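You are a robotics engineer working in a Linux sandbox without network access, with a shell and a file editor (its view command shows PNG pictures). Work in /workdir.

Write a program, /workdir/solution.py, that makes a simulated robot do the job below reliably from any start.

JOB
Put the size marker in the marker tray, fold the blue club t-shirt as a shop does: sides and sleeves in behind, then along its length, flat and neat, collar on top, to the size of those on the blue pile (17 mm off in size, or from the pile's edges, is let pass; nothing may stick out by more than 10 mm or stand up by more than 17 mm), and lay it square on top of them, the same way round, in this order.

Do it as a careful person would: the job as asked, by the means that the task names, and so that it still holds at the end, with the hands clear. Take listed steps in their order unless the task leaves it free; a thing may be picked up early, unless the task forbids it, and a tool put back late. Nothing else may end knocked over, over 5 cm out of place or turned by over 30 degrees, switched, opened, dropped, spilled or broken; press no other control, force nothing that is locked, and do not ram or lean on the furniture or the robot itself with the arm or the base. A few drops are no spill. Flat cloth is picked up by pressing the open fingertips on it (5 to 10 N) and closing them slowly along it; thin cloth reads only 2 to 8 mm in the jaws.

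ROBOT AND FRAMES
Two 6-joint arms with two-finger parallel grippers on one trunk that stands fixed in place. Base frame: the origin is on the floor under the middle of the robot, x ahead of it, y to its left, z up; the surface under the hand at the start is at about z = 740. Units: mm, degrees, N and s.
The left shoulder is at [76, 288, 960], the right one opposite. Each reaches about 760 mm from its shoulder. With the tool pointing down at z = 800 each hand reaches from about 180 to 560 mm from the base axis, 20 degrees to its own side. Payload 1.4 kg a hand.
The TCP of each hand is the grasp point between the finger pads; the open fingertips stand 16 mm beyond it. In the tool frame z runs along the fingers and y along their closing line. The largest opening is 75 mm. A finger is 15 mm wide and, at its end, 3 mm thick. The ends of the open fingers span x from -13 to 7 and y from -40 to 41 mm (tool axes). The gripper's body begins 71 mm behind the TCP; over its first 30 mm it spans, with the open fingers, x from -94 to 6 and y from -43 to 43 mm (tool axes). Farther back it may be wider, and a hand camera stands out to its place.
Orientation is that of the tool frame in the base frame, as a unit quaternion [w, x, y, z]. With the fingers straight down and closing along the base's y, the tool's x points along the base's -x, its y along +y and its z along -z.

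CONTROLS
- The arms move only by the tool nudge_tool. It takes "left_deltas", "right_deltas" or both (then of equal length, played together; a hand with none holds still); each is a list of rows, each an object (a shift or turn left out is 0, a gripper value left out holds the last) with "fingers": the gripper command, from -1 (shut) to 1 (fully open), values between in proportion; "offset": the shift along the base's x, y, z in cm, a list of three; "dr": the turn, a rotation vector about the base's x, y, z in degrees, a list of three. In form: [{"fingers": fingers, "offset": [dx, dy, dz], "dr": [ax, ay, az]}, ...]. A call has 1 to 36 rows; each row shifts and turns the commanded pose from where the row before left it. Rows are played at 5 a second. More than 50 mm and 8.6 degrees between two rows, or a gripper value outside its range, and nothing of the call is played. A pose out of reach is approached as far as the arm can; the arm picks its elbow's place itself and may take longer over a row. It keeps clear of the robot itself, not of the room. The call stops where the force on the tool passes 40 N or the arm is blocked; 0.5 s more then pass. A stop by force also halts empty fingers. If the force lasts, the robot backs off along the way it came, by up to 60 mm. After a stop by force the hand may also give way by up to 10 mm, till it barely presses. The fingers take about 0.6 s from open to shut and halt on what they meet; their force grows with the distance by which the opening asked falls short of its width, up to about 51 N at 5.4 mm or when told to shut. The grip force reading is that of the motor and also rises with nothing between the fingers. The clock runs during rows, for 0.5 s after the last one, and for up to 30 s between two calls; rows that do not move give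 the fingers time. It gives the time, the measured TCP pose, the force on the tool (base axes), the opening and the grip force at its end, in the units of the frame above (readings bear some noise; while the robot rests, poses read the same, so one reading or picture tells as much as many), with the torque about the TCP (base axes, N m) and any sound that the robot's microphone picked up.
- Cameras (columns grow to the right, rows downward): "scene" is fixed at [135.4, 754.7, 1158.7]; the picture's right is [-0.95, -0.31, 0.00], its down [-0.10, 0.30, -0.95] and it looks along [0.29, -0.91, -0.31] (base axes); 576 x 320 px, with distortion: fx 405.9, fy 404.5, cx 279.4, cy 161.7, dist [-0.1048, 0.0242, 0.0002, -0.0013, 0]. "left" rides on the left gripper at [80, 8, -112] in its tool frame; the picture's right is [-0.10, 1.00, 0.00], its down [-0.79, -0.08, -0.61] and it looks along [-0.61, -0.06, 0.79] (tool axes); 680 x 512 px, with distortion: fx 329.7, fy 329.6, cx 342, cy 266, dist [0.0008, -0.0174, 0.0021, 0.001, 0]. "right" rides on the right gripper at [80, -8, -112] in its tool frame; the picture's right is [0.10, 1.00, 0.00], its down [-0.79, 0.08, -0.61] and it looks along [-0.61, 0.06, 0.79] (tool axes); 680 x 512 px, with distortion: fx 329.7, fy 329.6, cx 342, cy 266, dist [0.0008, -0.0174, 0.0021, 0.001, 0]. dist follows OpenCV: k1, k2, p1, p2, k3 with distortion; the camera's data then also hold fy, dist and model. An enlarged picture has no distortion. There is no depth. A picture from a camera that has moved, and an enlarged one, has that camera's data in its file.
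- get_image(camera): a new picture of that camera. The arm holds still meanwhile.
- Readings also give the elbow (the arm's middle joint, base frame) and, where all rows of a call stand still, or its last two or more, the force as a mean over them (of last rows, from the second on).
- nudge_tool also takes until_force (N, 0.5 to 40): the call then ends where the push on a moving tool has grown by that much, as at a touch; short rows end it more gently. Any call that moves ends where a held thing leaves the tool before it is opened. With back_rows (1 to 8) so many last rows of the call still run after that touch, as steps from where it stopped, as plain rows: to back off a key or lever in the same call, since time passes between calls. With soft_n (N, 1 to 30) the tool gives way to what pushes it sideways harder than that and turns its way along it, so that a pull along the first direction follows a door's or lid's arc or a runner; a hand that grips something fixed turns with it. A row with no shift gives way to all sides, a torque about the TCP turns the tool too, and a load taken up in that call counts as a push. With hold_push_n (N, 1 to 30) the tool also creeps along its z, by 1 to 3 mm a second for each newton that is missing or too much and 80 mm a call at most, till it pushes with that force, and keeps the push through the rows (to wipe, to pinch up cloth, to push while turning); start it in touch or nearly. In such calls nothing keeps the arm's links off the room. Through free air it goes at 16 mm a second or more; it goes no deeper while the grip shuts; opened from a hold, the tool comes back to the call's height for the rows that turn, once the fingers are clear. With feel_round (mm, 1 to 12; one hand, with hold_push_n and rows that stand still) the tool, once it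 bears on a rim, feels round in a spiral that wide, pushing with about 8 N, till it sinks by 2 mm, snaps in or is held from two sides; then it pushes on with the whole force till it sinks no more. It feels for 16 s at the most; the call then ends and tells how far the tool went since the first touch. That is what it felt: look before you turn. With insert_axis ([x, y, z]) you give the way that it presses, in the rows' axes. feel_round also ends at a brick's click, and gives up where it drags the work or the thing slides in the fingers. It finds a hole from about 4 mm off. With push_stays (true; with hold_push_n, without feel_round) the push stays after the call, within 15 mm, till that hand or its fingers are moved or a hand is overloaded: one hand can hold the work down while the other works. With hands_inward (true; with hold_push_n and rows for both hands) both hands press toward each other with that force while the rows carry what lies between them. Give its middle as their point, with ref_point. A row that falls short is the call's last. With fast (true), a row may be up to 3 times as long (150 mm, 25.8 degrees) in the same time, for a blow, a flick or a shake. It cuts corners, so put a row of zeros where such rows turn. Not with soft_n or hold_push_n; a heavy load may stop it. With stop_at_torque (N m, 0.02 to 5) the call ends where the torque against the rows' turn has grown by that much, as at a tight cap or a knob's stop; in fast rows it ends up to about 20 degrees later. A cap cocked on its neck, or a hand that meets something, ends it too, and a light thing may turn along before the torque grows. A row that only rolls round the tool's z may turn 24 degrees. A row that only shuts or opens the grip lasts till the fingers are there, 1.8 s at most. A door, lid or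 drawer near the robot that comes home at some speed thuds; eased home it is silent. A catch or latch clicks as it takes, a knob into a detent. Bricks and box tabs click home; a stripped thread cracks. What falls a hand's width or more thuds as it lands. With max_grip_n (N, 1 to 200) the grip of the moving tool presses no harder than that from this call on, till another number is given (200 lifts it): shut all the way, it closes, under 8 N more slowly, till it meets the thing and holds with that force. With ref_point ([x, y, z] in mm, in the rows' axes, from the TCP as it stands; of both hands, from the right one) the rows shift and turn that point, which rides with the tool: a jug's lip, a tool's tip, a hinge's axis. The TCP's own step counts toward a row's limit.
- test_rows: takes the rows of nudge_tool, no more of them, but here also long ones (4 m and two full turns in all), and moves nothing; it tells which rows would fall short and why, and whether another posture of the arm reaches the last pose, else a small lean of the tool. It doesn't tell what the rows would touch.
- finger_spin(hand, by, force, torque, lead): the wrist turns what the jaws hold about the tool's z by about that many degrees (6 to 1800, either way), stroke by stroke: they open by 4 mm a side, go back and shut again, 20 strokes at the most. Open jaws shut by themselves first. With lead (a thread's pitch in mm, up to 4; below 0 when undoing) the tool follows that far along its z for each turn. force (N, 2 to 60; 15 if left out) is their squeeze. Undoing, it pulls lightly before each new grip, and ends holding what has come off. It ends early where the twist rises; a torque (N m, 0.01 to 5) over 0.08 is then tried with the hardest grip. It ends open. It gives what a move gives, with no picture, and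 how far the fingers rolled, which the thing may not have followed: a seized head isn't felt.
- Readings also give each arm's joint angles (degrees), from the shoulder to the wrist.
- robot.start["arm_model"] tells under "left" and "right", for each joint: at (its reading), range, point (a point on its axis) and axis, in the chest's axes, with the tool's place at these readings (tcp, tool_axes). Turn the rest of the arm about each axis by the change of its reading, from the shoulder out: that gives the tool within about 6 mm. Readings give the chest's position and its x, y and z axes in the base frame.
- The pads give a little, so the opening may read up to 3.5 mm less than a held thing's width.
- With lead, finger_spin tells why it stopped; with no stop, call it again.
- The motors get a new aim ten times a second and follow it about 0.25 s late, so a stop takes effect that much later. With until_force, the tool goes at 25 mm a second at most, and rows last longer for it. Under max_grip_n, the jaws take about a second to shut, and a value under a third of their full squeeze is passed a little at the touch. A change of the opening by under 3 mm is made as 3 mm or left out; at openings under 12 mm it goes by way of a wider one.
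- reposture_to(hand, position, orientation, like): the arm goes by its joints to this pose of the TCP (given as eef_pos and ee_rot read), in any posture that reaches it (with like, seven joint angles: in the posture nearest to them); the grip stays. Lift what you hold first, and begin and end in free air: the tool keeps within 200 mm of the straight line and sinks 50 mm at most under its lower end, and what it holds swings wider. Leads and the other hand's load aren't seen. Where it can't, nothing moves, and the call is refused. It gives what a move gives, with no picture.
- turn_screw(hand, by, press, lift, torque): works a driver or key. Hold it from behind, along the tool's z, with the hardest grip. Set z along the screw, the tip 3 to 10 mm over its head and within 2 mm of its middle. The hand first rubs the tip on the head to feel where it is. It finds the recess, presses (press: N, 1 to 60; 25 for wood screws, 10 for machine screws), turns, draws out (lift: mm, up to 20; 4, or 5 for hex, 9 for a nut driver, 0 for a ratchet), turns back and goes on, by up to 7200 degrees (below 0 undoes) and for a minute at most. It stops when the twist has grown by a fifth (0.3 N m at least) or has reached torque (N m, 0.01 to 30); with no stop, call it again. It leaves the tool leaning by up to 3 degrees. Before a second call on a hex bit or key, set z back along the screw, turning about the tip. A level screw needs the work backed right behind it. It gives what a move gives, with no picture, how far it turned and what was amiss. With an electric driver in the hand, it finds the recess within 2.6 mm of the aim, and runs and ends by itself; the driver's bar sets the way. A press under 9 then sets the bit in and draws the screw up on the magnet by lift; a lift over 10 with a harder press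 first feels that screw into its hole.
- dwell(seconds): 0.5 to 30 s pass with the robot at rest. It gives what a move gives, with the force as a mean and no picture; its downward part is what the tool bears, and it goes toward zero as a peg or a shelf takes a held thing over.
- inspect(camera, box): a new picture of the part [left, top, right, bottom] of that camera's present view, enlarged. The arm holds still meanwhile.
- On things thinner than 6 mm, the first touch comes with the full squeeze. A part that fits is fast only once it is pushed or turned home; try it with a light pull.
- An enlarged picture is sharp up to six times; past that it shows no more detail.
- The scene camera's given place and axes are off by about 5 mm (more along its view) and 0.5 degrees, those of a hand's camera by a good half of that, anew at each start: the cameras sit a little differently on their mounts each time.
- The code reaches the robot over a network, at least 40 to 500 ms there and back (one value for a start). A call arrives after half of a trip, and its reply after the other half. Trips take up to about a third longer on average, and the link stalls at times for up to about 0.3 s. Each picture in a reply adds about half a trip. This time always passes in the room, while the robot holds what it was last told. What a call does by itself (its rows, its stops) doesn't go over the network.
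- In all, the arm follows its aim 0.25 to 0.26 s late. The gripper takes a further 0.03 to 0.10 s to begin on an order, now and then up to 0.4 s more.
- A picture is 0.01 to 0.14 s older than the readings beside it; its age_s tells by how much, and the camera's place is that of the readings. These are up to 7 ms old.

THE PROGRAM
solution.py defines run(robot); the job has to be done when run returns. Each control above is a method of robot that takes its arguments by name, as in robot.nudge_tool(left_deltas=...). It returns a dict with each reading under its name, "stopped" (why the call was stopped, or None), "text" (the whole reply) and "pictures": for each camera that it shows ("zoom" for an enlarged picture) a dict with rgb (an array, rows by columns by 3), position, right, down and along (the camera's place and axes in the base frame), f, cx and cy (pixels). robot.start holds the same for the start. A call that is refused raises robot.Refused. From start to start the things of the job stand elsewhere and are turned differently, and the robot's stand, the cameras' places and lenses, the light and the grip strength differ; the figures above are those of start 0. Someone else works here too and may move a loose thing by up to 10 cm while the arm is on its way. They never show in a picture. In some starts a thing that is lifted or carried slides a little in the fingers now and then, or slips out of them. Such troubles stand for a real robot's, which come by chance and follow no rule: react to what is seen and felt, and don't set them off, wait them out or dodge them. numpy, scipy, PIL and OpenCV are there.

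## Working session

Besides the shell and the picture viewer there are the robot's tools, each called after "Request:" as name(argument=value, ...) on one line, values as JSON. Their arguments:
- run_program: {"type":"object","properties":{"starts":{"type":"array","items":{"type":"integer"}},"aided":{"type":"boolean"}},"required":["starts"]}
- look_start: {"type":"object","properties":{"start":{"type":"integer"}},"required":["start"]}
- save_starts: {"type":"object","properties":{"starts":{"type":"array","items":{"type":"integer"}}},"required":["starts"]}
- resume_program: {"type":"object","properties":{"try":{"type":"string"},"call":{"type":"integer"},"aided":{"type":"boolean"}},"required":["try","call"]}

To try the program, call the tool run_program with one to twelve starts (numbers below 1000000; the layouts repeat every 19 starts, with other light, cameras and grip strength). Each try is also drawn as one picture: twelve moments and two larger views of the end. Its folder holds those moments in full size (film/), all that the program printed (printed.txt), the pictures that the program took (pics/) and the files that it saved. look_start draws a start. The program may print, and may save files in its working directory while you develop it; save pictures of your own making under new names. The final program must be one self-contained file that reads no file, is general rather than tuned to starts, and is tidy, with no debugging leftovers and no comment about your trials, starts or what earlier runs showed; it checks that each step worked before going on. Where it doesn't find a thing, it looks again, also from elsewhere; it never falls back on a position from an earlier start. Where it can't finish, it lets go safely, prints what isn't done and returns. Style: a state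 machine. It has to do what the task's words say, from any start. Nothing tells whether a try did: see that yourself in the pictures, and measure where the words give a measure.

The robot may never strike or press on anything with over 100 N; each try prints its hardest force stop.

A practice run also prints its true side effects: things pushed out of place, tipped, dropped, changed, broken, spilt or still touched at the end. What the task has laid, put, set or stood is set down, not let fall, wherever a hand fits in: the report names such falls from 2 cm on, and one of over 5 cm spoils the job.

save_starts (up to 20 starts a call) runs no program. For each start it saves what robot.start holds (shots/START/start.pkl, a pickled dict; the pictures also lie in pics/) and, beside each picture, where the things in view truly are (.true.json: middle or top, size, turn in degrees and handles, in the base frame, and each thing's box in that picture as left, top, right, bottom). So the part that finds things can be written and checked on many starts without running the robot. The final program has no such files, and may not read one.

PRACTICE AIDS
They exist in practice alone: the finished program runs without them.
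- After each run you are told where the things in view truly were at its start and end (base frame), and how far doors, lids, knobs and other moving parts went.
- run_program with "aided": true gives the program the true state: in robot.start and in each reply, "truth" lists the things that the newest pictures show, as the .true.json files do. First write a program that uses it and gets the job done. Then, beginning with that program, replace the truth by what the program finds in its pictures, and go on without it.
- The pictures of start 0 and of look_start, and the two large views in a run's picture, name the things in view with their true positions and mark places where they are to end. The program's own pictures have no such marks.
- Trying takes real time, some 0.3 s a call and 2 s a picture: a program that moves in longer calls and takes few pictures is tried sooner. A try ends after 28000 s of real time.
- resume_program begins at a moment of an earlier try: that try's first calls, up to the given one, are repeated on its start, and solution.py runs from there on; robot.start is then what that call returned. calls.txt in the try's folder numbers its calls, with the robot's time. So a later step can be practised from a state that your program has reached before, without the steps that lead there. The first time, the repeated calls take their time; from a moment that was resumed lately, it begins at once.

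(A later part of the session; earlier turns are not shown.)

Request:
run_program(starts=[95,96,97,99,100,101,102,104,105,106,107,108], aided=true)

```text
start 95: the program ran to its end; ended at 343 s after 169 calls; force stops 0; side effects: none; picture: runs/033_start95/film.png
truly, at the start (base frame, mm): size marker middle [284.0, -279.0, 812.0], turned -88.0 degrees; tray top [555.0, -275.0, 744.0], turned -90.0 degrees; blue club t-shirt middle [505.0, 131.0, 742.0], its own corners (two of the hem, then the upper outer ends) [[273.0, 297.0, 742.0], [274.0, -36.0, 742.0], [621.0, -121.0, 743.0], [619.0, 384.0, 743.0]], the middle of its top edge [708.0, 132.0, 742.0], 100% lying open; folded club t-shirt middle [330.0, -278.0, 792.0], turned -88.0 degrees; folded club t-shirt middle [337.0, -271.0, 771.0], turned -87.0 degrees; folded club t-shirt middle [331.0, -279.0, 750.0], turned -90.0 degrees; marker tray middle [555.0, -275.0, 748.0], turned -90.0 degrees
truly, at the end (base frame, mm): size marker middle [556.0, -274.0, 754.0], turned 0.0 degrees; tray top [555.0, -275.0, 744.0], turned -90.0 degrees; blue club t-shirt middle [314.0, -248.0, 815.0], its own corners (two of the hem, then the upper outer ends) [[402.0, -190.0, 811.0], [394.0, -294.0, 806.0], [386.0, -219.0, 812.0], [389.0, -245.0, 809.0]], the middle of its top edge [432.0, -232.0, 804.0], 30% lying open; folded club t-shirt middle [327.0, -255.0, 792.0], turned -88.0 degrees; folded club t-shirt middle [335.0, -250.0, 771.0], turned -87.0 degrees; folded club t-shirt middle [328.0, -259.0, 750.0], turned -90.0 degrees; marker tray middle [555.0, -275.0, 748.0], turned -90.0 degrees

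start 96: the program ran to its end; ended at 176 s after 91 calls; force stops 0; side effects: none; picture: runs/033_start96/film.png
truly, at the start (base frame, mm): size marker middle [302.0, -280.0, 812.0], turned -77.0 degrees; tray top [555.0, -275.0, 744.0], turned -90.0 degrees; blue club t-shirt middle [430.0, 162.0, 742.0], its own corners (two of the hem, then the upper outer ends) [[184.0, 307.0, 742.0], [215.0, -25.0, 742.0], [568.0, -78.0, 743.0], [521.0, 424.0, 743.0]], the middle of its top edge [632.0, 181.0, 742.0], 100% lying open; folded club t-shirt middle [347.0, -270.0, 792.0], turned -76.0 degrees; folded club t-shirt middle [352.0, -261.0, 771.0], turned -75.0 degrees; folded club t-shirt middle [348.0, -266.0, 750.0], turned -78.0 degrees; marker tray middle [555.0, -275.0, 748.0], turned -90.0 degrees
truly, at the end (base frame, mm): size marker middle [302.0, -280.0, 812.0], turned -77.0 degrees; tray top [555.0, -275.0, 744.0], turned -90.0 degrees; blue club t-shirt middle [430.0, 162.0, 742.0], its own corners (two of the hem, then the upper outer ends) [[184.0, 307.0, 742.0], [215.0, -25.0, 742.0], [568.0, -78.0, 743.0], [521.0, 424.0, 743.0]], the middle of its top edge [632.0, 181.0, 742.0], 100% lying open; folded club t-shirt middle [347.0, -270.0, 792.0], turned -76.0 degrees; folded club t-shirt middle [352.0, -261.0, 771.0], turned -75.0 degrees; folded club t-shirt middle [348.0, -266.0, 750.0], turned -78.0 degrees; marker tray middle [555.0, -275.0, 748.0], turned -90.0 degrees

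start 97: the program ran to its end; ended at 137 s after 96 calls; force stops 1, the hardest at 47 N; side effects: none; picture: runs/033_start97/film.png
truly, at the start (base frame, mm): size marker middle [253.0, -257.0, 812.0], turned -92.0 degrees; tray top [505.0, -275.0, 744.0], turned -90.0 degrees; blue club t-shirt middle [412.0, 132.0, 742.0], its own corners (two of the hem, then the upper outer ends) [[180.0, 298.0, 742.0], [181.0, -35.0, 742.0], [528.0, -120.0, 743.0], [526.0, 385.0, 743.0]], the middle of its top edge [615.0, 133.0, 742.0], 100% lying open; folded club t-shirt middle [299.0, -260.0, 792.0], turned -92.0 degrees; folded club t-shirt middle [304.0, -256.0, 771.0], turned -91.0 degrees; folded club t-shirt middle [298.0, -264.0, 750.0], turned -94.0 degrees; marker tray middle [505.0, -275.0, 748.0], turned -90.0 degrees
truly, at the end (base frame, mm): size marker middle [244.0, -262.0, 812.0], turned -101.0 degrees; tray top [505.0, -275.0, 744.0], turned -90.0 degrees; blue club t-shirt middle [412.0, 132.0, 742.0], its own corners (two of the hem, then the upper outer ends) [[180.0, 298.0, 742.0], [181.0, -35.0, 742.0], [528.0, -120.0, 743.0], [526.0, 385.0, 743.0]], the middle of its top edge [615.0, 133.0, 742.0], 100% lying open; folded club t-shirt middle [299.0, -260.0, 792.0], turned -92.0 degrees; folded club t-shirt middle [304.0, -256.0, 771.0], turned -91.0 degrees; folded club t-shirt middle [298.0, -264.0, 750.0], turned -94.0 degrees; marker tray middle [505.0, -275.0, 748.0], turned -90.0 degrees

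start 99: the program ran to its end; ended at 189 s after 94 calls; force stops 0; side effects: none; picture: runs/033_start99/film.png
truly, at the start (base frame, mm): size marker middle [328.0, -300.0, 812.0], turned -87.0 degrees; tray top [605.0, -375.0, 744.0], turned -90.0 degrees; blue club t-shirt middle [513.0, 96.0, 742.0], its own corners (two of the hem, then the upper outer ends) [[259.0, 225.0, 742.0], [309.0, -104.0, 742.0], [665.0, -136.0, 743.0], [588.0, 363.0, 743.0]], the middle of its top edge [714.0, 126.0, 742.0], 100% lying open; folded club t-shirt middle [373.0, -299.0, 792.0], turned -87.0 degrees; folded club t-shirt middle [381.0, -291.0, 771.0], turned -86.0 degrees; folded club t-shirt middle [376.0, -300.0, 750.0], turned -89.0 degrees; marker tray middle [605.0, -375.0, 748.0], turned -90.0 degrees
truly, at the end (base frame, mm): size marker middle [328.0, -300.0, 812.0], turned -87.0 degrees; tray top [605.0, -375.0, 744.0], turned -90.0 degrees; blue club t-shirt middle [513.0, 96.0, 742.0], its own corners (two of the hem, then the upper outer ends) [[259.0, 225.0, 742.0], [309.0, -104.0, 742.0], [665.0, -136.0, 743.0], [588.0, 363.0, 743.0]], the middle of its top edge [714.0, 126.0, 742.0], 100% lying open; folded club t-shirt middle [373.0, -299.0, 792.0], turned -87.0 degrees; folded club t-shirt middle [381.0, -291.0, 771.0], turned -86.0 degrees; folded club t-shirt middle [376.0, -300.0, 750.0], turned -89.0 degrees; marker tray middle [605.0, -375.0, 748.0], turned -90.0 degrees

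start 100: the program ran to its end; ended at 390 s after 168 calls; force stops 0; side effects: none; picture: runs/033_start100/film.png
truly, at the start (base frame, mm): size marker middle [255.0, -299.0, 812.0], turned -87.0 degrees; tray top [505.0, -275.0, 744.0], turned -90.0 degrees; blue club t-shirt middle [429.0, 168.0, 742.0], its own corners (two of the hem, then the upper outer ends) [[202.0, 340.0, 742.0], [194.0, 7.0, 742.0], [538.0, -87.0, 743.0], [550.0, 417.0, 743.0]], the middle of its top edge [632.0, 163.0, 742.0], 100% lying open; folded club t-shirt middle [300.0, -297.0, 792.0], turned -87.0 degrees; folded club t-shirt middle [307.0, -289.0, 771.0], turned -86.0 degrees; folded club t-shirt middle [302.0, -297.0, 750.0], turned -88.0 degrees; marker tray middle [505.0, -275.0, 748.0], turned -90.0 degrees
truly, at the end (base frame, mm): size marker middle [505.0, -276.0, 754.0], turned 0.0 degrees; tray top [505.0, -275.0, 744.0], turned -90.0 degrees; blue club t-shirt middle [273.0, -300.0, 814.0], its own corners (two of the hem, then the upper outer ends) [[343.0, -254.0, 810.0], [359.0, -324.0, 807.0], [329.0, -256.0, 816.0], [343.0, -293.0, 807.0]], the middle of its top edge [397.0, -307.0, 804.0], 29% lying open; folded club t-shirt middle [297.0, -308.0, 792.0], turned -88.0 degrees; folded club t-shirt middle [305.0, -300.0, 771.0], turned -86.0 degrees; folded club t-shirt middle [301.0, -298.0, 750.0], turned -87.0 degrees; marker tray middle [505.0, -275.0, 748.0], turned -90.0 degrees

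start 101: the program ran to its end; ended at 354 s after 171 calls; force stops 0; side effects: none; picture: runs/033_start101/film.png
truly, at the start (base frame, mm): size marker middle [256.0, -283.0, 812.0], turned -97.0 degrees; tray top [505.0, -275.0, 744.0], turned -90.0 degrees; blue club t-shirt middle [464.0, 171.0, 742.0], its own corners (two of the hem, then the upper outer ends) [[187.0, 241.0, 742.0], [309.0, -69.0, 742.0], [663.0, -22.0, 743.0], [478.0, 448.0, 743.0]], the middle of its top edge [653.0, 245.0, 742.0], 100% lying open; folded club t-shirt middle [301.0, -289.0, 792.0], turned -97.0 degrees; folded club t-shirt middle [307.0, -290.0, 771.0], turned -96.0 degrees; folded club t-shirt middle [301.0, -297.0, 750.0], turned -98.0 degrees; marker tray middle [505.0, -275.0, 748.0], turned -90.0 degrees
truly, at the end (base frame, mm): size marker middle [510.0, -275.0, 754.0], turned -179.0 degrees; tray top [505.0, -275.0, 744.0], turned -90.0 degrees; blue club t-shirt middle [278.0, -308.0, 812.0], its own corners (two of the hem, then the upper outer ends) [[387.0, -222.0, 809.0], [316.0, -407.0, 782.0], [336.0, -281.0, 817.0], [362.0, -322.0, 803.0]], the middle of its top edge [400.0, -339.0, 804.0], 32% lying open; folded club t-shirt middle [300.0, -296.0, 792.0], turned -98.0 degrees; folded club t-shirt middle [304.0, -298.0, 771.0], turned -97.0 degrees; folded club t-shirt middle [296.0, -299.0, 750.0], turned -98.0 degrees; marker tray middle [505.0, -275.0, 748.0], turned -90.0 degrees

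start 102: the program ran to its end; ended at 160 s after 94 calls; force stops 0; side effects: none; picture: runs/033_start102/film.png
truly, at the start (base frame, mm): size marker middle [295.0, -206.0, 812.0], turned -95.0 degrees; tray top [555.0, -325.0, 744.0], turned -90.0 degrees; blue club t-shirt middle [477.0, 132.0, 742.0], its own corners (two of the hem, then the upper outer ends) [[234.0, 281.0, 742.0], [259.0, -51.0, 742.0], [610.0, -111.0, 743.0], [573.0, 393.0, 743.0]], the middle of its top edge [679.0, 148.0, 742.0], 100% lying open; folded club t-shirt middle [340.0, -211.0, 792.0], turned -95.0 degrees; folded club t-shirt middle [346.0, -209.0, 771.0], turned -94.0 degrees; folded club t-shirt middle [340.0, -217.0, 750.0], turned -96.0 degrees; marker tray middle [555.0, -325.0, 748.0], turned -90.0 degrees
truly, at the end (base frame, mm): size marker middle [295.0, -206.0, 812.0], turned -95.0 degrees; tray top [555.0, -325.0, 744.0], turned -90.0 degrees; blue club t-shirt middle [477.0, 132.0, 742.0], its own corners (two of the hem, then the upper outer ends) [[234.0, 281.0, 742.0], [259.0, -51.0, 742.0], [610.0, -111.0, 743.0], [573.0, 393.0, 743.0]], the middle of its top edge [679.0, 148.0, 742.0], 100% lying open; folded club t-shirt middle [340.0, -211.0, 792.0], turned -95.0 degrees; folded club t-shirt middle [346.0, -209.0, 771.0], turned -94.0 degrees; folded club t-shirt middle [340.0, -217.0, 750.0], turned -96.0 degrees; marker tray middle [555.0, -325.0, 748.0], turned -90.0 degrees

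start 104: the program ran to its end; ended at 338 s after 175 calls; force stops 0; side effects: none; picture: runs/033_start104/film.png
truly, at the start (base frame, mm): size marker middle [297.0, -262.0, 812.0], turned -86.0 degrees; tray top [555.0, -325.0, 744.0], turned -90.0 degrees; blue club t-shirt middle [500.0, 104.0, 742.0], its own corners (two of the hem, then the upper outer ends) [[292.0, 299.0, 742.0], [249.0, -31.0, 742.0], [581.0, -161.0, 743.0], [647.0, 339.0, 743.0]], the middle of its top edge [701.0, 78.0, 742.0], 100% lying open; folded club t-shirt middle [342.0, -259.0, 792.0], turned -85.0 degrees; folded club t-shirt middle [349.0, -250.0, 771.0], turned -84.0 degrees; folded club t-shirt middle [344.0, -258.0, 750.0], turned -87.0 degrees; marker tray middle [555.0, -325.0, 748.0], turned -90.0 degrees
truly, at the end (base frame, mm): size marker middle [557.0, -326.0, 754.0], turned 1.0 degrees; tray top [555.0, -325.0, 744.0], turned -90.0 degrees; blue club t-shirt middle [496.0, 34.0, 748.0], its own corners (two of the hem, then the upper outer ends) [[280.0, 60.0, 742.0], [288.0, -9.0, 742.0], [600.0, 93.0, 745.0], [591.0, -19.0, 741.0]], the middle of its top edge [677.0, 22.0, 742.0], 45% lying open; folded club t-shirt middle [344.0, -259.0, 792.0], turned -85.0 degrees; folded club t-shirt middle [350.0, -250.0, 771.0], turned -84.0 degrees; folded club t-shirt middle [345.0, -258.0, 750.0], turned -87.0 degrees; marker tray middle [555.0, -325.0, 748.0], turned -90.0 degrees

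start 105: the program ran to its end; ended at 324 s after 164 calls; force stops 0; side effects: none; picture: runs/033_start105/film.png
truly, at the start (base frame, mm): size marker middle [303.0, -291.0, 812.0], turned -96.0 degrees; tray top [555.0, -325.0, 744.0], turned -90.0 degrees; blue club t-shirt middle [466.0, 71.0, 742.0], its own corners (two of the hem, then the upper outer ends) [[220.0, 215.0, 742.0], [252.0, -116.0, 742.0], [604.0, -169.0, 743.0], [556.0, 334.0, 743.0]], the middle of its top edge [668.0, 91.0, 742.0], 100% lying open; folded club t-shirt middle [348.0, -297.0, 792.0], turned -96.0 degrees; folded club t-shirt middle [354.0, -296.0, 771.0], turned -95.0 degrees; folded club t-shirt middle [347.0, -304.0, 750.0], turned -98.0 degrees; marker tray middle [555.0, -325.0, 748.0], turned -90.0 degrees
truly, at the end (base frame, mm): size marker middle [557.0, -326.0, 754.0], turned 1.0 degrees; tray top [555.0, -325.0, 744.0], turned -90.0 degrees; blue club t-shirt middle [485.0, 27.0, 748.0], its own corners (two of the hem, then the upper outer ends) [[277.0, 71.0, 742.0], [261.0, 7.0, 742.0], [597.0, 90.0, 745.0], [582.0, -37.0, 742.0]], the middle of its top edge [673.0, 24.0, 742.0], 47% lying open; folded club t-shirt middle [348.0, -297.0, 792.0], turned -96.0 degrees; folded club t-shirt middle [354.0, -296.0, 771.0], turned -95.0 degrees; folded club t-shirt middle [347.0, -304.0, 750.0], turned -98.0 degrees; marker tray middle [555.0, -325.0, 748.0], turned -90.0 degrees

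start 106: the program ran to its end; ended at 319 s after 158 calls; force stops 0; side effects: none; picture: runs/033_start106/film.png
truly, at the start (base frame, mm): size marker middle [300.0, -309.0, 812.0], turned -80.0 degrees; tray top [555.0, -325.0, 744.0], turned -90.0 degrees; blue club t-shirt middle [479.0, 115.0, 742.0], its own corners (two of the hem, then the upper outer ends) [[204.0, 192.0, 742.0], [319.0, -121.0, 742.0], [673.0, -83.0, 743.0], [500.0, 391.0, 743.0]], the middle of its top edge [669.0, 185.0, 742.0], 100% lying open; folded club t-shirt middle [345.0, -302.0, 792.0], turned -80.0 degrees; folded club t-shirt middle [351.0, -291.0, 771.0], turned -79.0 degrees; folded club t-shirt middle [347.0, -298.0, 750.0], turned -82.0 degrees; marker tray middle [555.0, -325.0, 748.0], turned -90.0 degrees
truly, at the end (base frame, mm): size marker middle [555.0, -325.0, 754.0], turned 0.0 degrees; tray top [555.0, -325.0, 744.0], turned -90.0 degrees; blue club t-shirt middle [326.0, -298.0, 815.0], its own corners (two of the hem, then the upper outer ends) [[406.0, -211.0, 812.0], [404.0, -358.0, 810.0], [378.0, -246.0, 819.0], [397.0, -286.0, 806.0]], the middle of its top edge [446.0, -276.0, 804.0], 30% lying open; folded club t-shirt middle [345.0, -302.0, 792.0], turned -80.0 degrees; folded club t-shirt middle [351.0, -291.0, 771.0], turned -79.0 degrees; folded club t-shirt middle [347.0, -298.0, 750.0], turned -82.0 degrees; marker tray middle [555.0, -325.0, 748.0], turned -90.0 degrees

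start 107: the program ran to its end; ended at 309 s after 160 calls; force stops 0; side effects: none; picture: runs/033_start107/film.png
truly, at the start (base frame, mm): size marker middle [303.0, -279.0, 812.0], turned -105.0 degrees; tray top [555.0, -325.0, 744.0], turned -90.0 degrees; blue club t-shirt middle [525.0, 110.0, 742.0], its own corners (two of the hem, then the upper outer ends) [[274.0, 245.0, 742.0], [317.0, -86.0, 742.0], [672.0, -126.0, 743.0], [606.0, 375.0, 743.0]], the middle of its top edge [726.0, 136.0, 742.0], 100% lying open; folded club t-shirt middle [346.0, -291.0, 792.0], turned -105.0 degrees; folded club t-shirt middle [352.0, -293.0, 771.0], turned -104.0 degrees; folded club t-shirt middle [344.0, -296.0, 750.0], turned -106.0 degrees; marker tray middle [555.0, -325.0, 748.0], turned -90.0 degrees
truly, at the end (base frame, mm): size marker middle [555.0, -326.0, 754.0], turned 180.0 degrees; tray top [555.0, -325.0, 744.0], turned -90.0 degrees; blue club t-shirt middle [327.0, -281.0, 817.0], its own corners (two of the hem, then the upper outer ends) [[421.0, -262.0, 809.0], [379.0, -335.0, 813.0], [388.0, -254.0, 816.0], [387.0, -300.0, 807.0]], the middle of its top edge [447.0, -314.0, 804.0], 30% lying open; folded club t-shirt middle [346.0, -291.0, 792.0], turned -105.0 degrees; folded club t-shirt middle [352.0, -292.0, 771.0], turned -104.0 degrees; folded club t-shirt middle [345.0, -295.0, 750.0], turned -107.0 degrees; marker tray middle [555.0, -325.0, 748.0], turned -90.0 degrees

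start 108: the program ran to its end; ended at 183 s after 94 calls; force stops 0; side effects: none; picture: runs/033_start108/film.png
truly, at the start (base frame, mm): size marker middle [251.0, -256.0, 812.0], turned -90.0 degrees; tray top [505.0, -325.0, 744.0], turned -90.0 degrees; blue club t-shirt middle [451.0, 65.0, 742.0], its own corners (two of the hem, then the upper outer ends) [[208.0, 215.0, 742.0], [232.0, -117.0, 742.0], [583.0, -178.0, 743.0], [548.0, 325.0, 743.0]], the middle of its top edge [653.0, 80.0, 742.0], 100% lying open; folded club t-shirt middle [296.0, -257.0, 792.0], turned -90.0 degrees; folded club t-shirt middle [304.0, -251.0, 771.0], turned -89.0 degrees; folded club t-shirt middle [296.0, -260.0, 750.0], turned -91.0 degrees; marker tray middle [505.0, -325.0, 748.0], turned -90.0 degrees
truly, at the end (base frame, mm): size marker middle [251.0, -256.0, 812.0], turned -90.0 degrees; tray top [505.0, -325.0, 744.0], turned -90.0 degrees; blue club t-shirt middle [451.0, 65.0, 742.0], its own corners (two of the hem, then the upper outer ends) [[208.0, 215.0, 742.0], [232.0, -117.0, 742.0], [583.0, -178.0, 743.0], [548.0, 325.0, 743.0]], the middle of its top edge [653.0, 80.0, 742.0], 100% lying open; folded club t-shirt middle [296.0, -257.0, 792.0], turned -90.0 degrees; folded club t-shirt middle [304.0, -251.0, 771.0], turned -89.0 degrees; folded club t-shirt middle [296.0, -260.0, 750.0], turned -91.0 degrees; marker tray middle [505.0, -325.0, 748.0], turned -90.0 degrees
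```

```bash
cd /workdir && python3 sm.py 033 | cut -c1-260 | head -150
```

```text
95 PINCH_=56.0 ROLL=12.0 side 3.3 3.3 3.3 3.3 strip 88/91/-94/86 t[32 2 42 -67]  765.0 mid 59>[-13 47] w6.7 -53>[-23 -59] w8.1 x3 
      own [77 62 66 -41 60 34 62 8] neck [106 19] top 840.0 mid 815.0 corners [100 -89 95 99 -111 85 -116 -79]  home [-4 24]
102 PINCH_=56.0 ROLL=12.0 side  x0
      ## PRINT move_marker: the size marker is no longer where it was
      ## PRINT move_marker: the size marker is no longer where it was
      ## PRINT move_marker: the size marker is no longer where it was
      ## PRINT move_marker: the size marker is no longer where it was
      ## PRINT move_marker: the size marker is no longer where it was
105 PINCH_=56.0 ROLL=12.0 side 3.1 3.1 3.1 3.4 strip 89/90/-90/85 t[28 -22 63 -63]  765.0 x3
      ## PRINT lay_on_pile: the fingers got no cloth
      ## PRINT lay_on_pile: the shirt doesn't lie as it should
      ## PRINT lay_on_pile: the shirt doesn't lie as it should
      ## PRINT lay_on_pile: the shirt doesn't lie as it should
      ## PRINT lay_on_pile: the shirt doesn't lie as it should
100 PINCH_=56.0 ROLL=24.0 side 3.0 3.6 3.6 3.6 strip 90/97/-89/73 t[33 -8 52 -50]  763.0 mid 68>[-19 56] w6.8 -44>[-19 -46] w6.6 x0 
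      own [48 52 61 -18 34 51 46 13] neck [100 -2] top 840.0 mid 814.0 corners [104 -78 81 96 -126 81 -123 -83]  home [-5 -11]
      ##  ! left hand out of reach approached as far as the arm can: row 16 (row 16: the arm would meet the robot's body; short by 11.0 mm and 2.0 degrees
      ##  ! left hand out of reach approached as far as the arm can: row 1 (row 1: the arm would meet the robot's body; short by 2.0 mm and 3.0 degrees)
107 PINCH_=56.0 ROLL=24.0 side 3.0 3.0 3.2 3.0 strip 89/82/-88/101 t[16 -66 45 -81]  763.0 mid 46>[-17 32] w7.8 -66>[-19 -67] w5.4 x0 
      own [65 47 43 -34 31 47 42 2] neck [104 4] top 840.0 mid 817.0 corners [89 101 -116 89 -122 -80 95 -82]  home [2 5]
      ## PRINT move_marker: what the fingers held has slipped out
      ## 58 [move_marker/carry] t=99.9 rt=2 STOP stopped in row 4 (right hand): the held thing left the tool; the comma
108 PINCH_=56.0 ROLL=24.0 side  x0
      ## PRINT move_marker: the size marker is no longer where it was
      ## PRINT move_marker: the size marker is no longer where it was
      ## PRINT move_marker: the size marker is no longer where it was
      ## PRINT move_marker: the size marker is no longer where it was
      ## PRINT move_marker: the size marker is no longer where it was
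97 PINCH_=66.0 ROLL=12.0 side  x0
      ## PRINT move_marker: a move was stopped: stopped in row 2 (right hand): the force on the tool passed its limit at 47 N (the readings are from after the 
      ##  ! right hand out of reach approached as far as the arm can: row 2 (row 2: the arm would meet the robot's body; short by 10.0 mm and 0.0 degrees)
      ##  ! right hand out of reach approached as far as the arm can: row 1 (row 1: the arm would meet the robot's body; short by 22.0 mm and 0.0 degrees)
      ##  ! right hand out of reach approached as far as the arm can: row 1 (row 1: the arm would meet the robot's body; short by 27.0 mm and 7.0 degrees)
      ## PRINT move_marker: the size marker is no longer where it was
104 PINCH_=66.0 ROLL=12.0 side 3.0 3.6 2.9 3.4 strip 90/98/-90/72 t[37 3 67 -46]  765.0 x4
      ## PRINT lay_on_pile: the fingers got no cloth
      ## PRINT lay_on_pile: the shirt doesn't lie as it should
      ## PRINT lay_on_pile: the shirt doesn't lie as it should
      ## PRINT lay_on_pile: the shirt doesn't lie as it should
      ## PRINT lay_on_pile: the shirt doesn't lie as it should
106 PINCH_=66.0 ROLL=12.0 side 3.6 3.3 3.3 3.3 strip 88/94/-90/82 t[34 -28 52 -52]  761.0 mid 72>[-12 56] w6.9 -60>[-20 -72] w5.7 x2 
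      own [76 79 48 -65 42 49 54 7] neck [104 8] top 839.0 mid 815.0 corners [102 -82 76 117 -117 89 -115 -80]  home [-2 -4]
96 PINCH_=66.0 ROLL=24.0 side  x0
      ## PRINT move_marker: the size marker is no longer where it was
      ## PRINT move_marker: the size marker is no longer where it was
      ## PRINT move_marker: the size marker is no longer where it was
      ## PRINT move_marker: the size marker is no longer where it was
      ## PRINT move_marker: the size marker is no longer where it was
99 PINCH_=66.0 ROLL=24.0 side  x0
      ## PRINT move_marker: the size marker is no longer where it was
      ## PRINT move_marker: the size marker is no longer where it was
      ## PRINT move_marker: the size marker is no longer where it was
      ## PRINT move_marker: the size marker is no longer where it was
      ## PRINT move_marker: the size marker is no longer where it was
101 PINCH_=66.0 ROLL=24.0 side 3.4 3.0 3.1 3.3 strip 91/85/-87/89 t[19 -52 51 -71]  763.0 mid 63>[-20 72] w2.1 -69>[-12 -80] w7.6 x2 
      own [76 85 31 -108 34 20 65 -17] neck [105 -29] top 843.0 mid 812.0 corners [85 99 -112 70 -123 -90 91 -116]  home [-1 1]
      ##  ! right hand out of reach approached as far as the arm can: row 1 (row 1: the arm would meet the robot's body; short by 10.0 mm and 3.0 degrees)
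```

```bash
cd /workdir && cat m4_job.py
```

```text
# ---------------------------------------------------------------- the job

# Looks at the flat shirt for the left hand, mirrored for the right one:
# mm short of its middle, mm aside, height, degrees of spin, least lean and sideways tilt.
SURVEY = [(100, 60, 1000, 0, 6, 25), (0, 75, 880, 80, 0, 0), (150, -60, 875, 20, 16, 25), (100, 0, 875, -60, 0, 25),
          (150, 75, 875, -60, 16, -25), (0, 0, 930, 0, 0, -25)]

# Folding the sides: the first fold's distance from the middle, that between both folds, and where along a fold
# the hands pinch.
FIRST_FOLD, BETWEEN_FOLDS = 91.0, 163.0
SIDE_PINCHES = {"left": 186.0, "right": -214.0}

# Folding along the length: where along the strip the hands pinch, how far from its middle, and their lean outward.
# Rolled farther outward than that, they keep the side folds shut while the strip hangs.
HALFWAY, PINCH_ACROSS, ROLL = -21.0, 60.0, 20.0
LEANS = {"left": 43.0, "right": 5.0}
HOLD_GIVE = (4, 30, 6)  # degrees that the hands may roll, pitch and yaw out of each other's and the wall's way
# The way that lays the doubled strip on the pile: mm along the pile, height and the share of the roll.
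LAYING = [(128, 1025, 1), (128, 1000, 1), (70, 985, 1), (5, 945, 0.7), (-60, 882, 0.2), (-92, 840, 0), (-103, 822, 0)]

# Grip readings: nothing held, both layers of the shirt, and the shirt with a folded side.
EMPTY, TWO_LAYERS, FOUR_LAYERS = 1.3, 2.5, 4.7


def distance(first, second):
    return np.hypot(first[0] - second[0], first[1] - second[1])


class Job:
    """The state machine: each state does a step, checks it and returns the next state."""

    def __init__(self, robot):
        self.robot, self.rig = robot, Rig(robot)
        self.views = []  # pictures that show the table
        self.shirt = self.pile = self.pile_home = self.tray = None
        self.to_do = ["put the size marker in its tray", "fold the shirt", "lay it on the pile"]
        self.visits = Counter()

    def run(self):
        state = self.survey
        while state is not None:
            self.visits[state] += 1
            if self.visits[state] > 5:
                print("Giving up at the step", state.__name__)
                break
            try:
                state = state()
            except (Trouble, self.robot.Refused) as trouble:
                print(f"{state.__name__}: {trouble}")
                self.rig.let_go()
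        print("Not done: " + "; ".join(self.to_do) if self.to_do else "Done.")

    # Finding things

    def survey(self):
        """Looks at the flat shirt from many sides, which calibrates the arms and shows the table."""
        rig = self.rig
        if self.visits[self.survey] > 1:
            rig.travel(self.overview((450, 150 * (self.visits[self.survey] - 3))))
        views = [rig.look(hand) for hand in HANDS]
        frame, score = match_shirt(views + [View(self.robot.get_image(camera="scene")["pictures"]["scene"])])
        if score < 0.4:
            raise Trouble("the shirt isn't in sight")
        rig.table = rig.table._replace(left=frame.y + 300)
        rough, sightings = [(view, fix) for view in views if (fix := sight(view, frame))], []
        self.views = []
        for hand, other in (HANDS, HANDS[::-1]):
            rig.park(other)
            for look in SURVEY:
                if rough + sightings:
                    frame, _ = rig.calibrate(rough + sightings, frame)
                self.views += rig.look_from({hand: self.survey_pose(hand, frame.at(0, 0), *look)})
                if fix := sight(self.views[-1], frame):
                    sightings.append((self.views[-1], fix))
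        if min(sum(view.hand == hand for view, _ in sightings) for hand in HANDS) < 3:
            raise Trouble("too few pictures show the shirt lying flat")
        frame, misfits = rig.calibrate(sightings, frame)
        if np.median(misfits) > 4:
            raise Trouble("the pictures of the shirt don't agree")
        for view in self.views:
            view.centre, view.axes = rig.camera(view, rig.arms[view.hand].errors)
        self.shirt, rig.table = Shirt(frame, []), find_table(self.views, frame)
        return self.find_pile_and_tray

    def survey_pose(self, hand, middle, short, aside, height, spin, lean, tilt):
        arm, side = self.rig.arms[hand], SIDE[hand]
        way = bearing(middle - arm.base)
        radius = np.clip(distance(middle, arm.base) - short, 330, 440)
        tip = arm.base * [1, 1, 0] + radius * toward(way) + side * aside * toward(way + 90) + height * UP
        return Pose(tip, turn(side * tilt * toward(way)) @ arm.reaching(tip, way + side * spin, lean, spare=14).axes)

    def look_down(self, spot, z, height):
        return self.rig.look_from({"right": self.rig.viewpoint("right", np.array([spot[0], spot[1], z]), height)})[0]

    def seek(self, name, finder, spots, z, height):
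        """Looks at one spot after the other, and again at what is found till it lies still in mid-picture."""
        for spot in spots:
            for _ in range(3):
                view = self.look_down(spot, z, height)
                place = finder(view, spot)
                if place is None:
                    break
                if distance(place, spot) < 40:
                    return place, view
                spot = place
        raise Trouble(f"the {name} isn't in sight")

    def spots_round(self, place):
        """A place, and then others all over the table's right half."""
        table = self.rig.table
        return [place] + [(table.near + ahead, table.right + aside) for aside in (190, 380) for ahead in (170, 380)]

    def measure_pile(self, guess):
        self.pile, view = self.seek("pile", find_pile, self.spots_round(guess), PILE_Z, 1020)
        return view

    def find_pile_and_tray(self):
        rig = self.rig
        rig.park("left")
        self.views.append(self.measure_pile((rig.table.near + 170, rig.table.right + 190)))
        rig.table = find_table(self.views, self.shirt.frame)
        self.tray, _ = self.seek("tray", find_tray, self.spots_round(self.pile.at(220, 0)), TRAY_FLOOR_Z, 930)
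        return self.move_marker

    def overview(self, middle):
        return {hand: self.rig.viewpoint(hand, np.array([middle[0], middle[1] + 70 * side, CLOTH_Z]), 1020, 19, -22 * side)
                for hand, side in SIDE.items()}

    def measure_shirt(self, guess):
        """Fits the shirt and its folds to what both hands see from above."""
        edges = [shirt_edges(view, guess) for view in self.rig.look_from(self.overview(guess.frame))]
        joint, _ = fit_edges(tuple(np.vstack(parts) for parts in zip(*edges)), FLAT, guess, fold_doubt=(3, 10))
        fits, misses = zip(*(fit_edges(each, FLAT, joint) for each in edges))
        misses = np.concatenate(misses)
        if (misses < 4).sum() < 0.4 * (misses < 25).sum() + 100:
            raise Trouble("the shirt doesn't lie as it should")
        self.shirt = Shirt(Frame(*np.mean([fit.frame for fit in fits], 0)), np.mean([fit.folds for fit in fits], 0))

    # The marker

    def find_marker(self, view, around):
        """The marker with the height of what it lies on: the pile, the tray or the table."""
        for base_z in (PILE_Z, TRAY_FLOOR_Z):
            place = find_marker(view, around, base_z)
            if place is not None and (np.abs(self.pile.local(place.at(0, 0))) < (125, 105)).all() == (base_z == PILE_Z):
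                return Marker(*place, base_z)
        return None

    def move_marker(self):
        rig = self.rig
        marker, _ = self.seek("size marker", self.find_marker, self.spots_round(self.pile.at(-30, 0)), PILE_Z, 950)
        for _ in range(3):
            grasp = self.marker_grasp(marker)
            seen = self.find_marker(rig.look_from(rig.eased(raised(grasp, 55)), 64)[0], marker)
            if seen is None:
                raise Trouble("the size marker is no longer where it was")
            marker, shift = seen, distance(seen, marker)
            if shift < 12:
                break
        grasp = self.marker_grasp(marker)
        rig.lower(grasp, 0)
        rig.set_fingers(["right"], 0, max_grip_n=25)
        if abs(rig.opening("right") - MARKER_WIDTH) > 5:
            raise Trouble("the size marker isn't between the fingers")
        lean = np.degrees(np.arcsin(-grasp["right"].axes[2, 0]))
        rig.carry([raised(grasp, 40)] + rig.way_to(rig.eased(raised(self.tray_pose(lean), 70))), 25, MARKER_WIDTH - 10)
        self.tray = find_tray(rig.look("right"), self.tray) or self.tray
        for height, step in ((24, 20), (0, 10)):
            rig.carry([rig.eased(raised(self.tray_pose(lean), height))], step, MARKER_WIDTH - 10)
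        rig.release(["right"], 56)
        rig.move([rig.eased(raised(self.tray_pose(lean), 80))], step=20)
        return self.check_marker

    def marker_grasp(self, marker):
        tip = np.array([marker.x, marker.y, marker.base_z + 7])
        grasps = [{"right": Pose(tip, tool_axes(marker.yaw + quarter, 26, marker.yaw + quarter))} for quarter in (-90, 90)]
        return self.rig.eased(min(grasps, key=lambda grasp: self.rig.faults(grasp).sum()))

    def tray_pose(self, lean):
        facing = (self.tray.yaw + 90) % 180 - 90
        return {"right": Pose(self.tray.at(0, 0, TRAY_FLOOR_Z + 8), tool_axes(facing, lean, facing))}

    def check_marker(self):
        self.tray, view = self.seek("tray", find_tray, self.spots_round(self.tray), TRAY_FLOOR_Z, 930)
        marker = find_marker(view, self.tray, TRAY_FLOOR_Z)
        if marker is None or (np.abs(self.tray.local(marker.at(0, 0))) > (22, 38)).any():
            return self.move_marker
        self.to_do.pop(0)
        return self.turn_shirt

    # Sliding and pinching cloth

    def slide(self, frames, spots, z, stretch):
        """Presses both hands on the shirt at their spots (along, across, facing) and slides it through the frames."""
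        rig = self.rig
        apart = np.subtract(spots["left"], spots["right"])[:2]
        apart = apart / np.linalg.norm(apart) * stretch / 2

        def pose(hand, frame, share):
            tip, facing = frame.at(*(spots[hand][:2] + SIDE[hand] * share * apart), z), frame.yaw + spots[hand][2]
            backward = abs(wrapped(facing - bearing(tip - rig.arms[hand].base))) > 90
            return rig.arms[hand].reaching(tip, facing, heading=facing + 180 * backward, spare=10)

        way = [frames[0]] + [Frame(*frame) for ends in zip(frames, frames[1:]) for frame in np.linspace(*ends, 5)[1:]]
        stops = [rig.eased({hand: pose(hand, frame, index / (len(way) - 1)) for hand in HANDS})
                 for index, frame in enumerate(way)]
        rig.travel(rig.eased(raised(stops[0], 70)), 40)
        rig.lower(stops[0], 1)
        rig.drag(stops[1:], 4, 12)

    def corrected(self, stop, views):
        """The stop with each hand shifted by how the cloth near it lies in its own picture."""
        result = {}
        for view in views:
            pose = stop[view.hand]
            points, normals = shirt_edges(view, self.shirt)
            near = np.linalg.norm(points - pose.tip[:2], axis=1) < 130
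            shift = np.zeros(3)
            if near.sum() > 50:
                seen, _ = fit_edges((points[near], normals[near]), FLAT, self.shirt, (10, 10, 0.3), (0.01, 0.01))
                shift[:2] = seen.frame.world(self.shirt.frame.local(pose.tip)) - pose.tip[:2]
            result[view.hand] = Pose(pose.tip + shift * (np.linalg.norm(shift) < 20), pose.axes)
        return result

    def pinch_up(self, stop, opening, push, enough, short=3, outward=0):
        """Pinches the cloth with both hands, and harder with a hand that has got too few layers."""
        rig, hands = self.rig, HANDS
        for extra in (0, 4, 8):
            rig.lower({hand: stop[hand] for hand in hands}, short)
            rig.pinch(hands, opening, push + extra)
            hands = [hand for hand in HANDS if rig.opening(hand) < enough]
            if not hands or extra == 8:
                break
            rig.press({hand: [fingers(opening)] * 2 for hand in hands}, push)
            rig.move([raised({hand: stop[hand] for hand in hands}, 60)], step=20)
            stop = {hand: Pose(pose.tip + SIDE[hand] * outward, pose.axes) for hand, pose in stop.items()}
        if min(rig.opening(hand) for hand in HANDS) < EMPTY:
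            raise Trouble("the fingers got no cloth")
        return rig.pose("left").tip, rig.pose("right").tip

    # Folding the sides

    def turn_shirt(self):
        """Slides the shirt round till it lies across the table, where both hands can fold its sides."""
        table = self.rig.table
        goal = Frame(max(450, table.near + 275), min(max(self.pile.y + 390, self.tray.y + 355, 40), table.left - 310), 90)
        self.rig.park("right")
        self.measure_shirt(self.shirt)
        if abs(wrapped(self.shirt.frame.yaw - 87)) < 10 and distance(self.shirt.frame, goal) < 50:
            return self.fold_side
        self.slide([self.shirt.frame, goal], {"left": (150, 100, -40), "right": (-170, -110, -20)}, CLOTH_Z, 8)
        self.shirt = Shirt(goal._replace(yaw=85), [])
        return self.turn_shirt

    def along_fold(self, line, span, z):
        """Both hands on a line, closing across it and leant as far as it takes to reach."""
        def pose(hand):
            poses = [Pose(line.at(SIDE[hand] * span / 2, 0, z), tool_axes(line.yaw - 90 - 90 * SIDE[hand], lean, line.yaw - 90))
                     for lean in range(0, 60, 3)]
            return next((pose for pose in poses if self.rig.arms[hand].solve(pose)[1] > 6), poses[-1])

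        return {hand: pose(hand) for hand in HANDS}

    def fold_side(self):
        """Lifts the shirt by a fold line till side and sleeve hang, and lays it down again over them."""
        rig, (frame, folds) = self.rig, self.shirt
        if len(folds) == 0:
            side, width, skew, height = 1, FIRST_FOLD, 0, 185
            short = frame.at(0, width)[0] - max(295, rig.table.near + 70)
        else:
            side, width, skew, height, short = -1, BETWEEN_FOLDS - folds[0][1], folds[0][0] - 89, 168, 0
        line = frame.moved(np.mean(list(SIDE_PINCHES.values())), side * width, skew)
        stop = self.along_fold(line, SIDE_PINCHES["left"] - SIDE_PINCHES["right"], CLOTH_Z)
        rig.travel(rig.eased(raised(stop, 70)), 36)
        left, right = self.pinch_up(self.corrected(stop, [rig.look(hand) for hand in HANDS]), 36, 7, TWO_LAYERS)
        line, span = Frame(*(left + right)[:2] / 2, bearing(left - right)), np.linalg.norm(left - right)

        def at(inward, up, pull):
            return self.along_fold(line.moved(0, -side * inward), span + pull, CLOTH_Z + up)

        rig.carry([at(10, 25, 8), at(70, 85, 8), at(height - 5, height, 8)], 22, EMPTY)
        rig.carry([at(height - 35, height - 20, 8), at(70 - 0.5 * short, 85, 8), at(20 - 0.8 * short, 30, 4),
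                   at(8 - short, 10, 0)], 18, EMPTY)
        rig.release(HANDS, 22)
        self.shirt = Shirt(frame.moved(0, side * (short + 10)), list(folds) + [(side * 90 + skew, width)])
        rig.move([at(-3 - short, 30, 0), at(-8 - short, 80, 0)], step=15)
        return self.check_side

    def check_side(self):
        self.measure_shirt(self.shirt)
        return self.fold_side if len(self.shirt.folds) == 1 else self.turn_strip

    def turn_strip(self):
        """Slides the strip round till it points the same way as the pile."""
        frame, table = self.shirt.frame, self.rig.table
        goal = Frame(max(470, table.near + 255), min(20, table.left - 330), 2)
        self.slide([frame, Frame((frame.x + goal.x) / 2 + 20, frame.y - 10, 30), goal],
                   {"left": (130, 35, -40), "right": (-110, -35, -20)}, 746, 5)
        self.shirt = Shirt(goal._replace(yaw=6), self.shirt.folds)
        return self.make_room

    # Folding along the length, onto the pile

    def holding(self, frame, across, z, roll=0.0):
        """Both hands on the strip's fold, which runs across a frame."""
        return {hand: Pose(frame.at(0, side * across, z),
                           tool_axes(frame.yaw - 90 * side, LEANS[hand] + roll, frame.yaw - 90 * side))
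                for hand, side in SIDE.items()}

    def holding_through(self, places, across):
        """Close stops through places (frame, height, share of the roll), at which the hands hold the fold."""
        places = np.array([(*frame, z, share * ROLL) for frame, z, share in places])
        stop, stops = self.rig.poses(), []
        for first, second in zip(places, places[1:]):
            for *frame, z, roll in np.linspace(first, second, int(np.linalg.norm(second - first) / 45) + 2)[1:]:
                stop = self.rig.eased(self.holding(Frame(*frame), across, z, roll), HOLD_GIVE, frame[2], after=stop)
                stops.append(stop)
        return stops

    def crowding(self, pile):
        """How far the hands have to turn from how they should hold the shirt over a pile; 1 is as far as does no harm."""
        worst = 0
        for (along, z, share), most in ((LAYING[0], (10, 45, 20)), (LAYING[-1], (4, 90, 20))):
            wanted = self.holding(pile.moved(along), PINCH_ACROSS + 3, z, share * ROLL)
            eased = self.rig.eased(wanted, HOLD_GIVE, pile.yaw)
            turns = np.array([turn_between(wanted[hand].axes, eased[hand].axes) for hand in HANDS]) @ turn(pile.yaw * UP)
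            worst = max(worst, (np.abs(turns) / most).max())
        return worst

    def make_room(self):
        """Draws the pile aside where the wall or the left arm's reach leave the hands no room."""
        rig = self.rig
        rig.park("left")
        self.measure_pile(self.pile)
        self.pile_home = self.pile_home or self.pile
        shift = min(range(0, 260, 10),
                    key=lambda shift: max(1, self.crowding(self.pile._replace(y=self.pile.y + shift))) + shift / 400)
        if shift <= 10:
            return self.lay_on_pile

        def on_pile(shift):
            return {"right": rig.arms["right"].reaching(self.pile.at(0, 0, PILE_Z + 3) + [0, shift, 0], 0, heading=0)}

        rig.travel(raised(on_pile(0), 70), 60)
        rig.lower(on_pile(0), 1)
        rig.drag([on_pile(shift + 25)], 19, 8)
        self.pile = self.pile._replace(y=self.pile.y + shift)
        return self.make_room

    def lay_on_pile(self):
        """Lifts the strip by its middle till it hangs doubled, and lays it on the pile with the collar on top."""
        rig, pile = self.rig, self.pile
        self.measure_shirt(self.shirt)
        line, _ = between_folds(self.shirt, HALFWAY)
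        stop = self.holding(line, PINCH_ACROSS, 750)
        rig.travel(rig.eased(raised(stop, 70)), 40)
        left, right = self.pinch_up(stop, 40, 10, FOUR_LAYERS, -9, 6 * toward(line.yaw + 90))
        line = Frame(*(left + right)[:2] / 2, line.yaw)
        across = (PINCH_ACROSS + np.linalg.norm(left - right) / 2) / 2 + 3
        lifting = [(line, 745, 0), (line, 772, 0), (line.moved(10), 880, 0.8), (line.moved(10), LAYING[0][1], 1)]
        laying = [(pile.moved(along), z, share) for along, z, share in LAYING]
        for places, step in ((lifting, 26), ([lifting[-1], laying[0]], 26), (laying[:-2], 18), (laying[-3:], 14)):
            rig.carry(self.holding_through(places, across), step, EMPTY)
        rig.release(HANDS, 26)
        self.to_do.clear()
        rig.move(self.holding_through([laying[-1], (pile.moved(-108), 852, 0), (pile.moved(-100), 915, 0)], across + 3), step=18)
        return self.return_pile

    def return_pile(self):
        """Pushes the pile back with the flat of the open fingers."""
        rig = self.rig
        rig.park("left")
        if distance(self.pile, self.pile_home) < 30:
            return self.inspect

        def beside(pile, gap, z):
            return {"right": Pose(pile.at(0, 95 + gap, z), tool_axes(pile.yaw + 93))}

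        rig.travel(beside(self.pile, 35, 880))
        rig.move([beside(self.pile, 35, 775)])
        rig.move([beside(self.pile, 35, 750)], step=12)
        rig.move([beside(self.pile, 8, 750), beside(self.pile_home, -4, 750)], step=6)
        rig.move([beside(self.pile_home, 30, 755), beside(self.pile_home, 30, 880)], step=20)
        self.pile = self.pile_home
        return self.inspect

    def inspect(self):
        self.look_down(self.pile.at(-45, 0), PILE_Z + 25, 1060)
        self.rig.park("right")
        return None


def run(robot):
    Job(robot).run()
```

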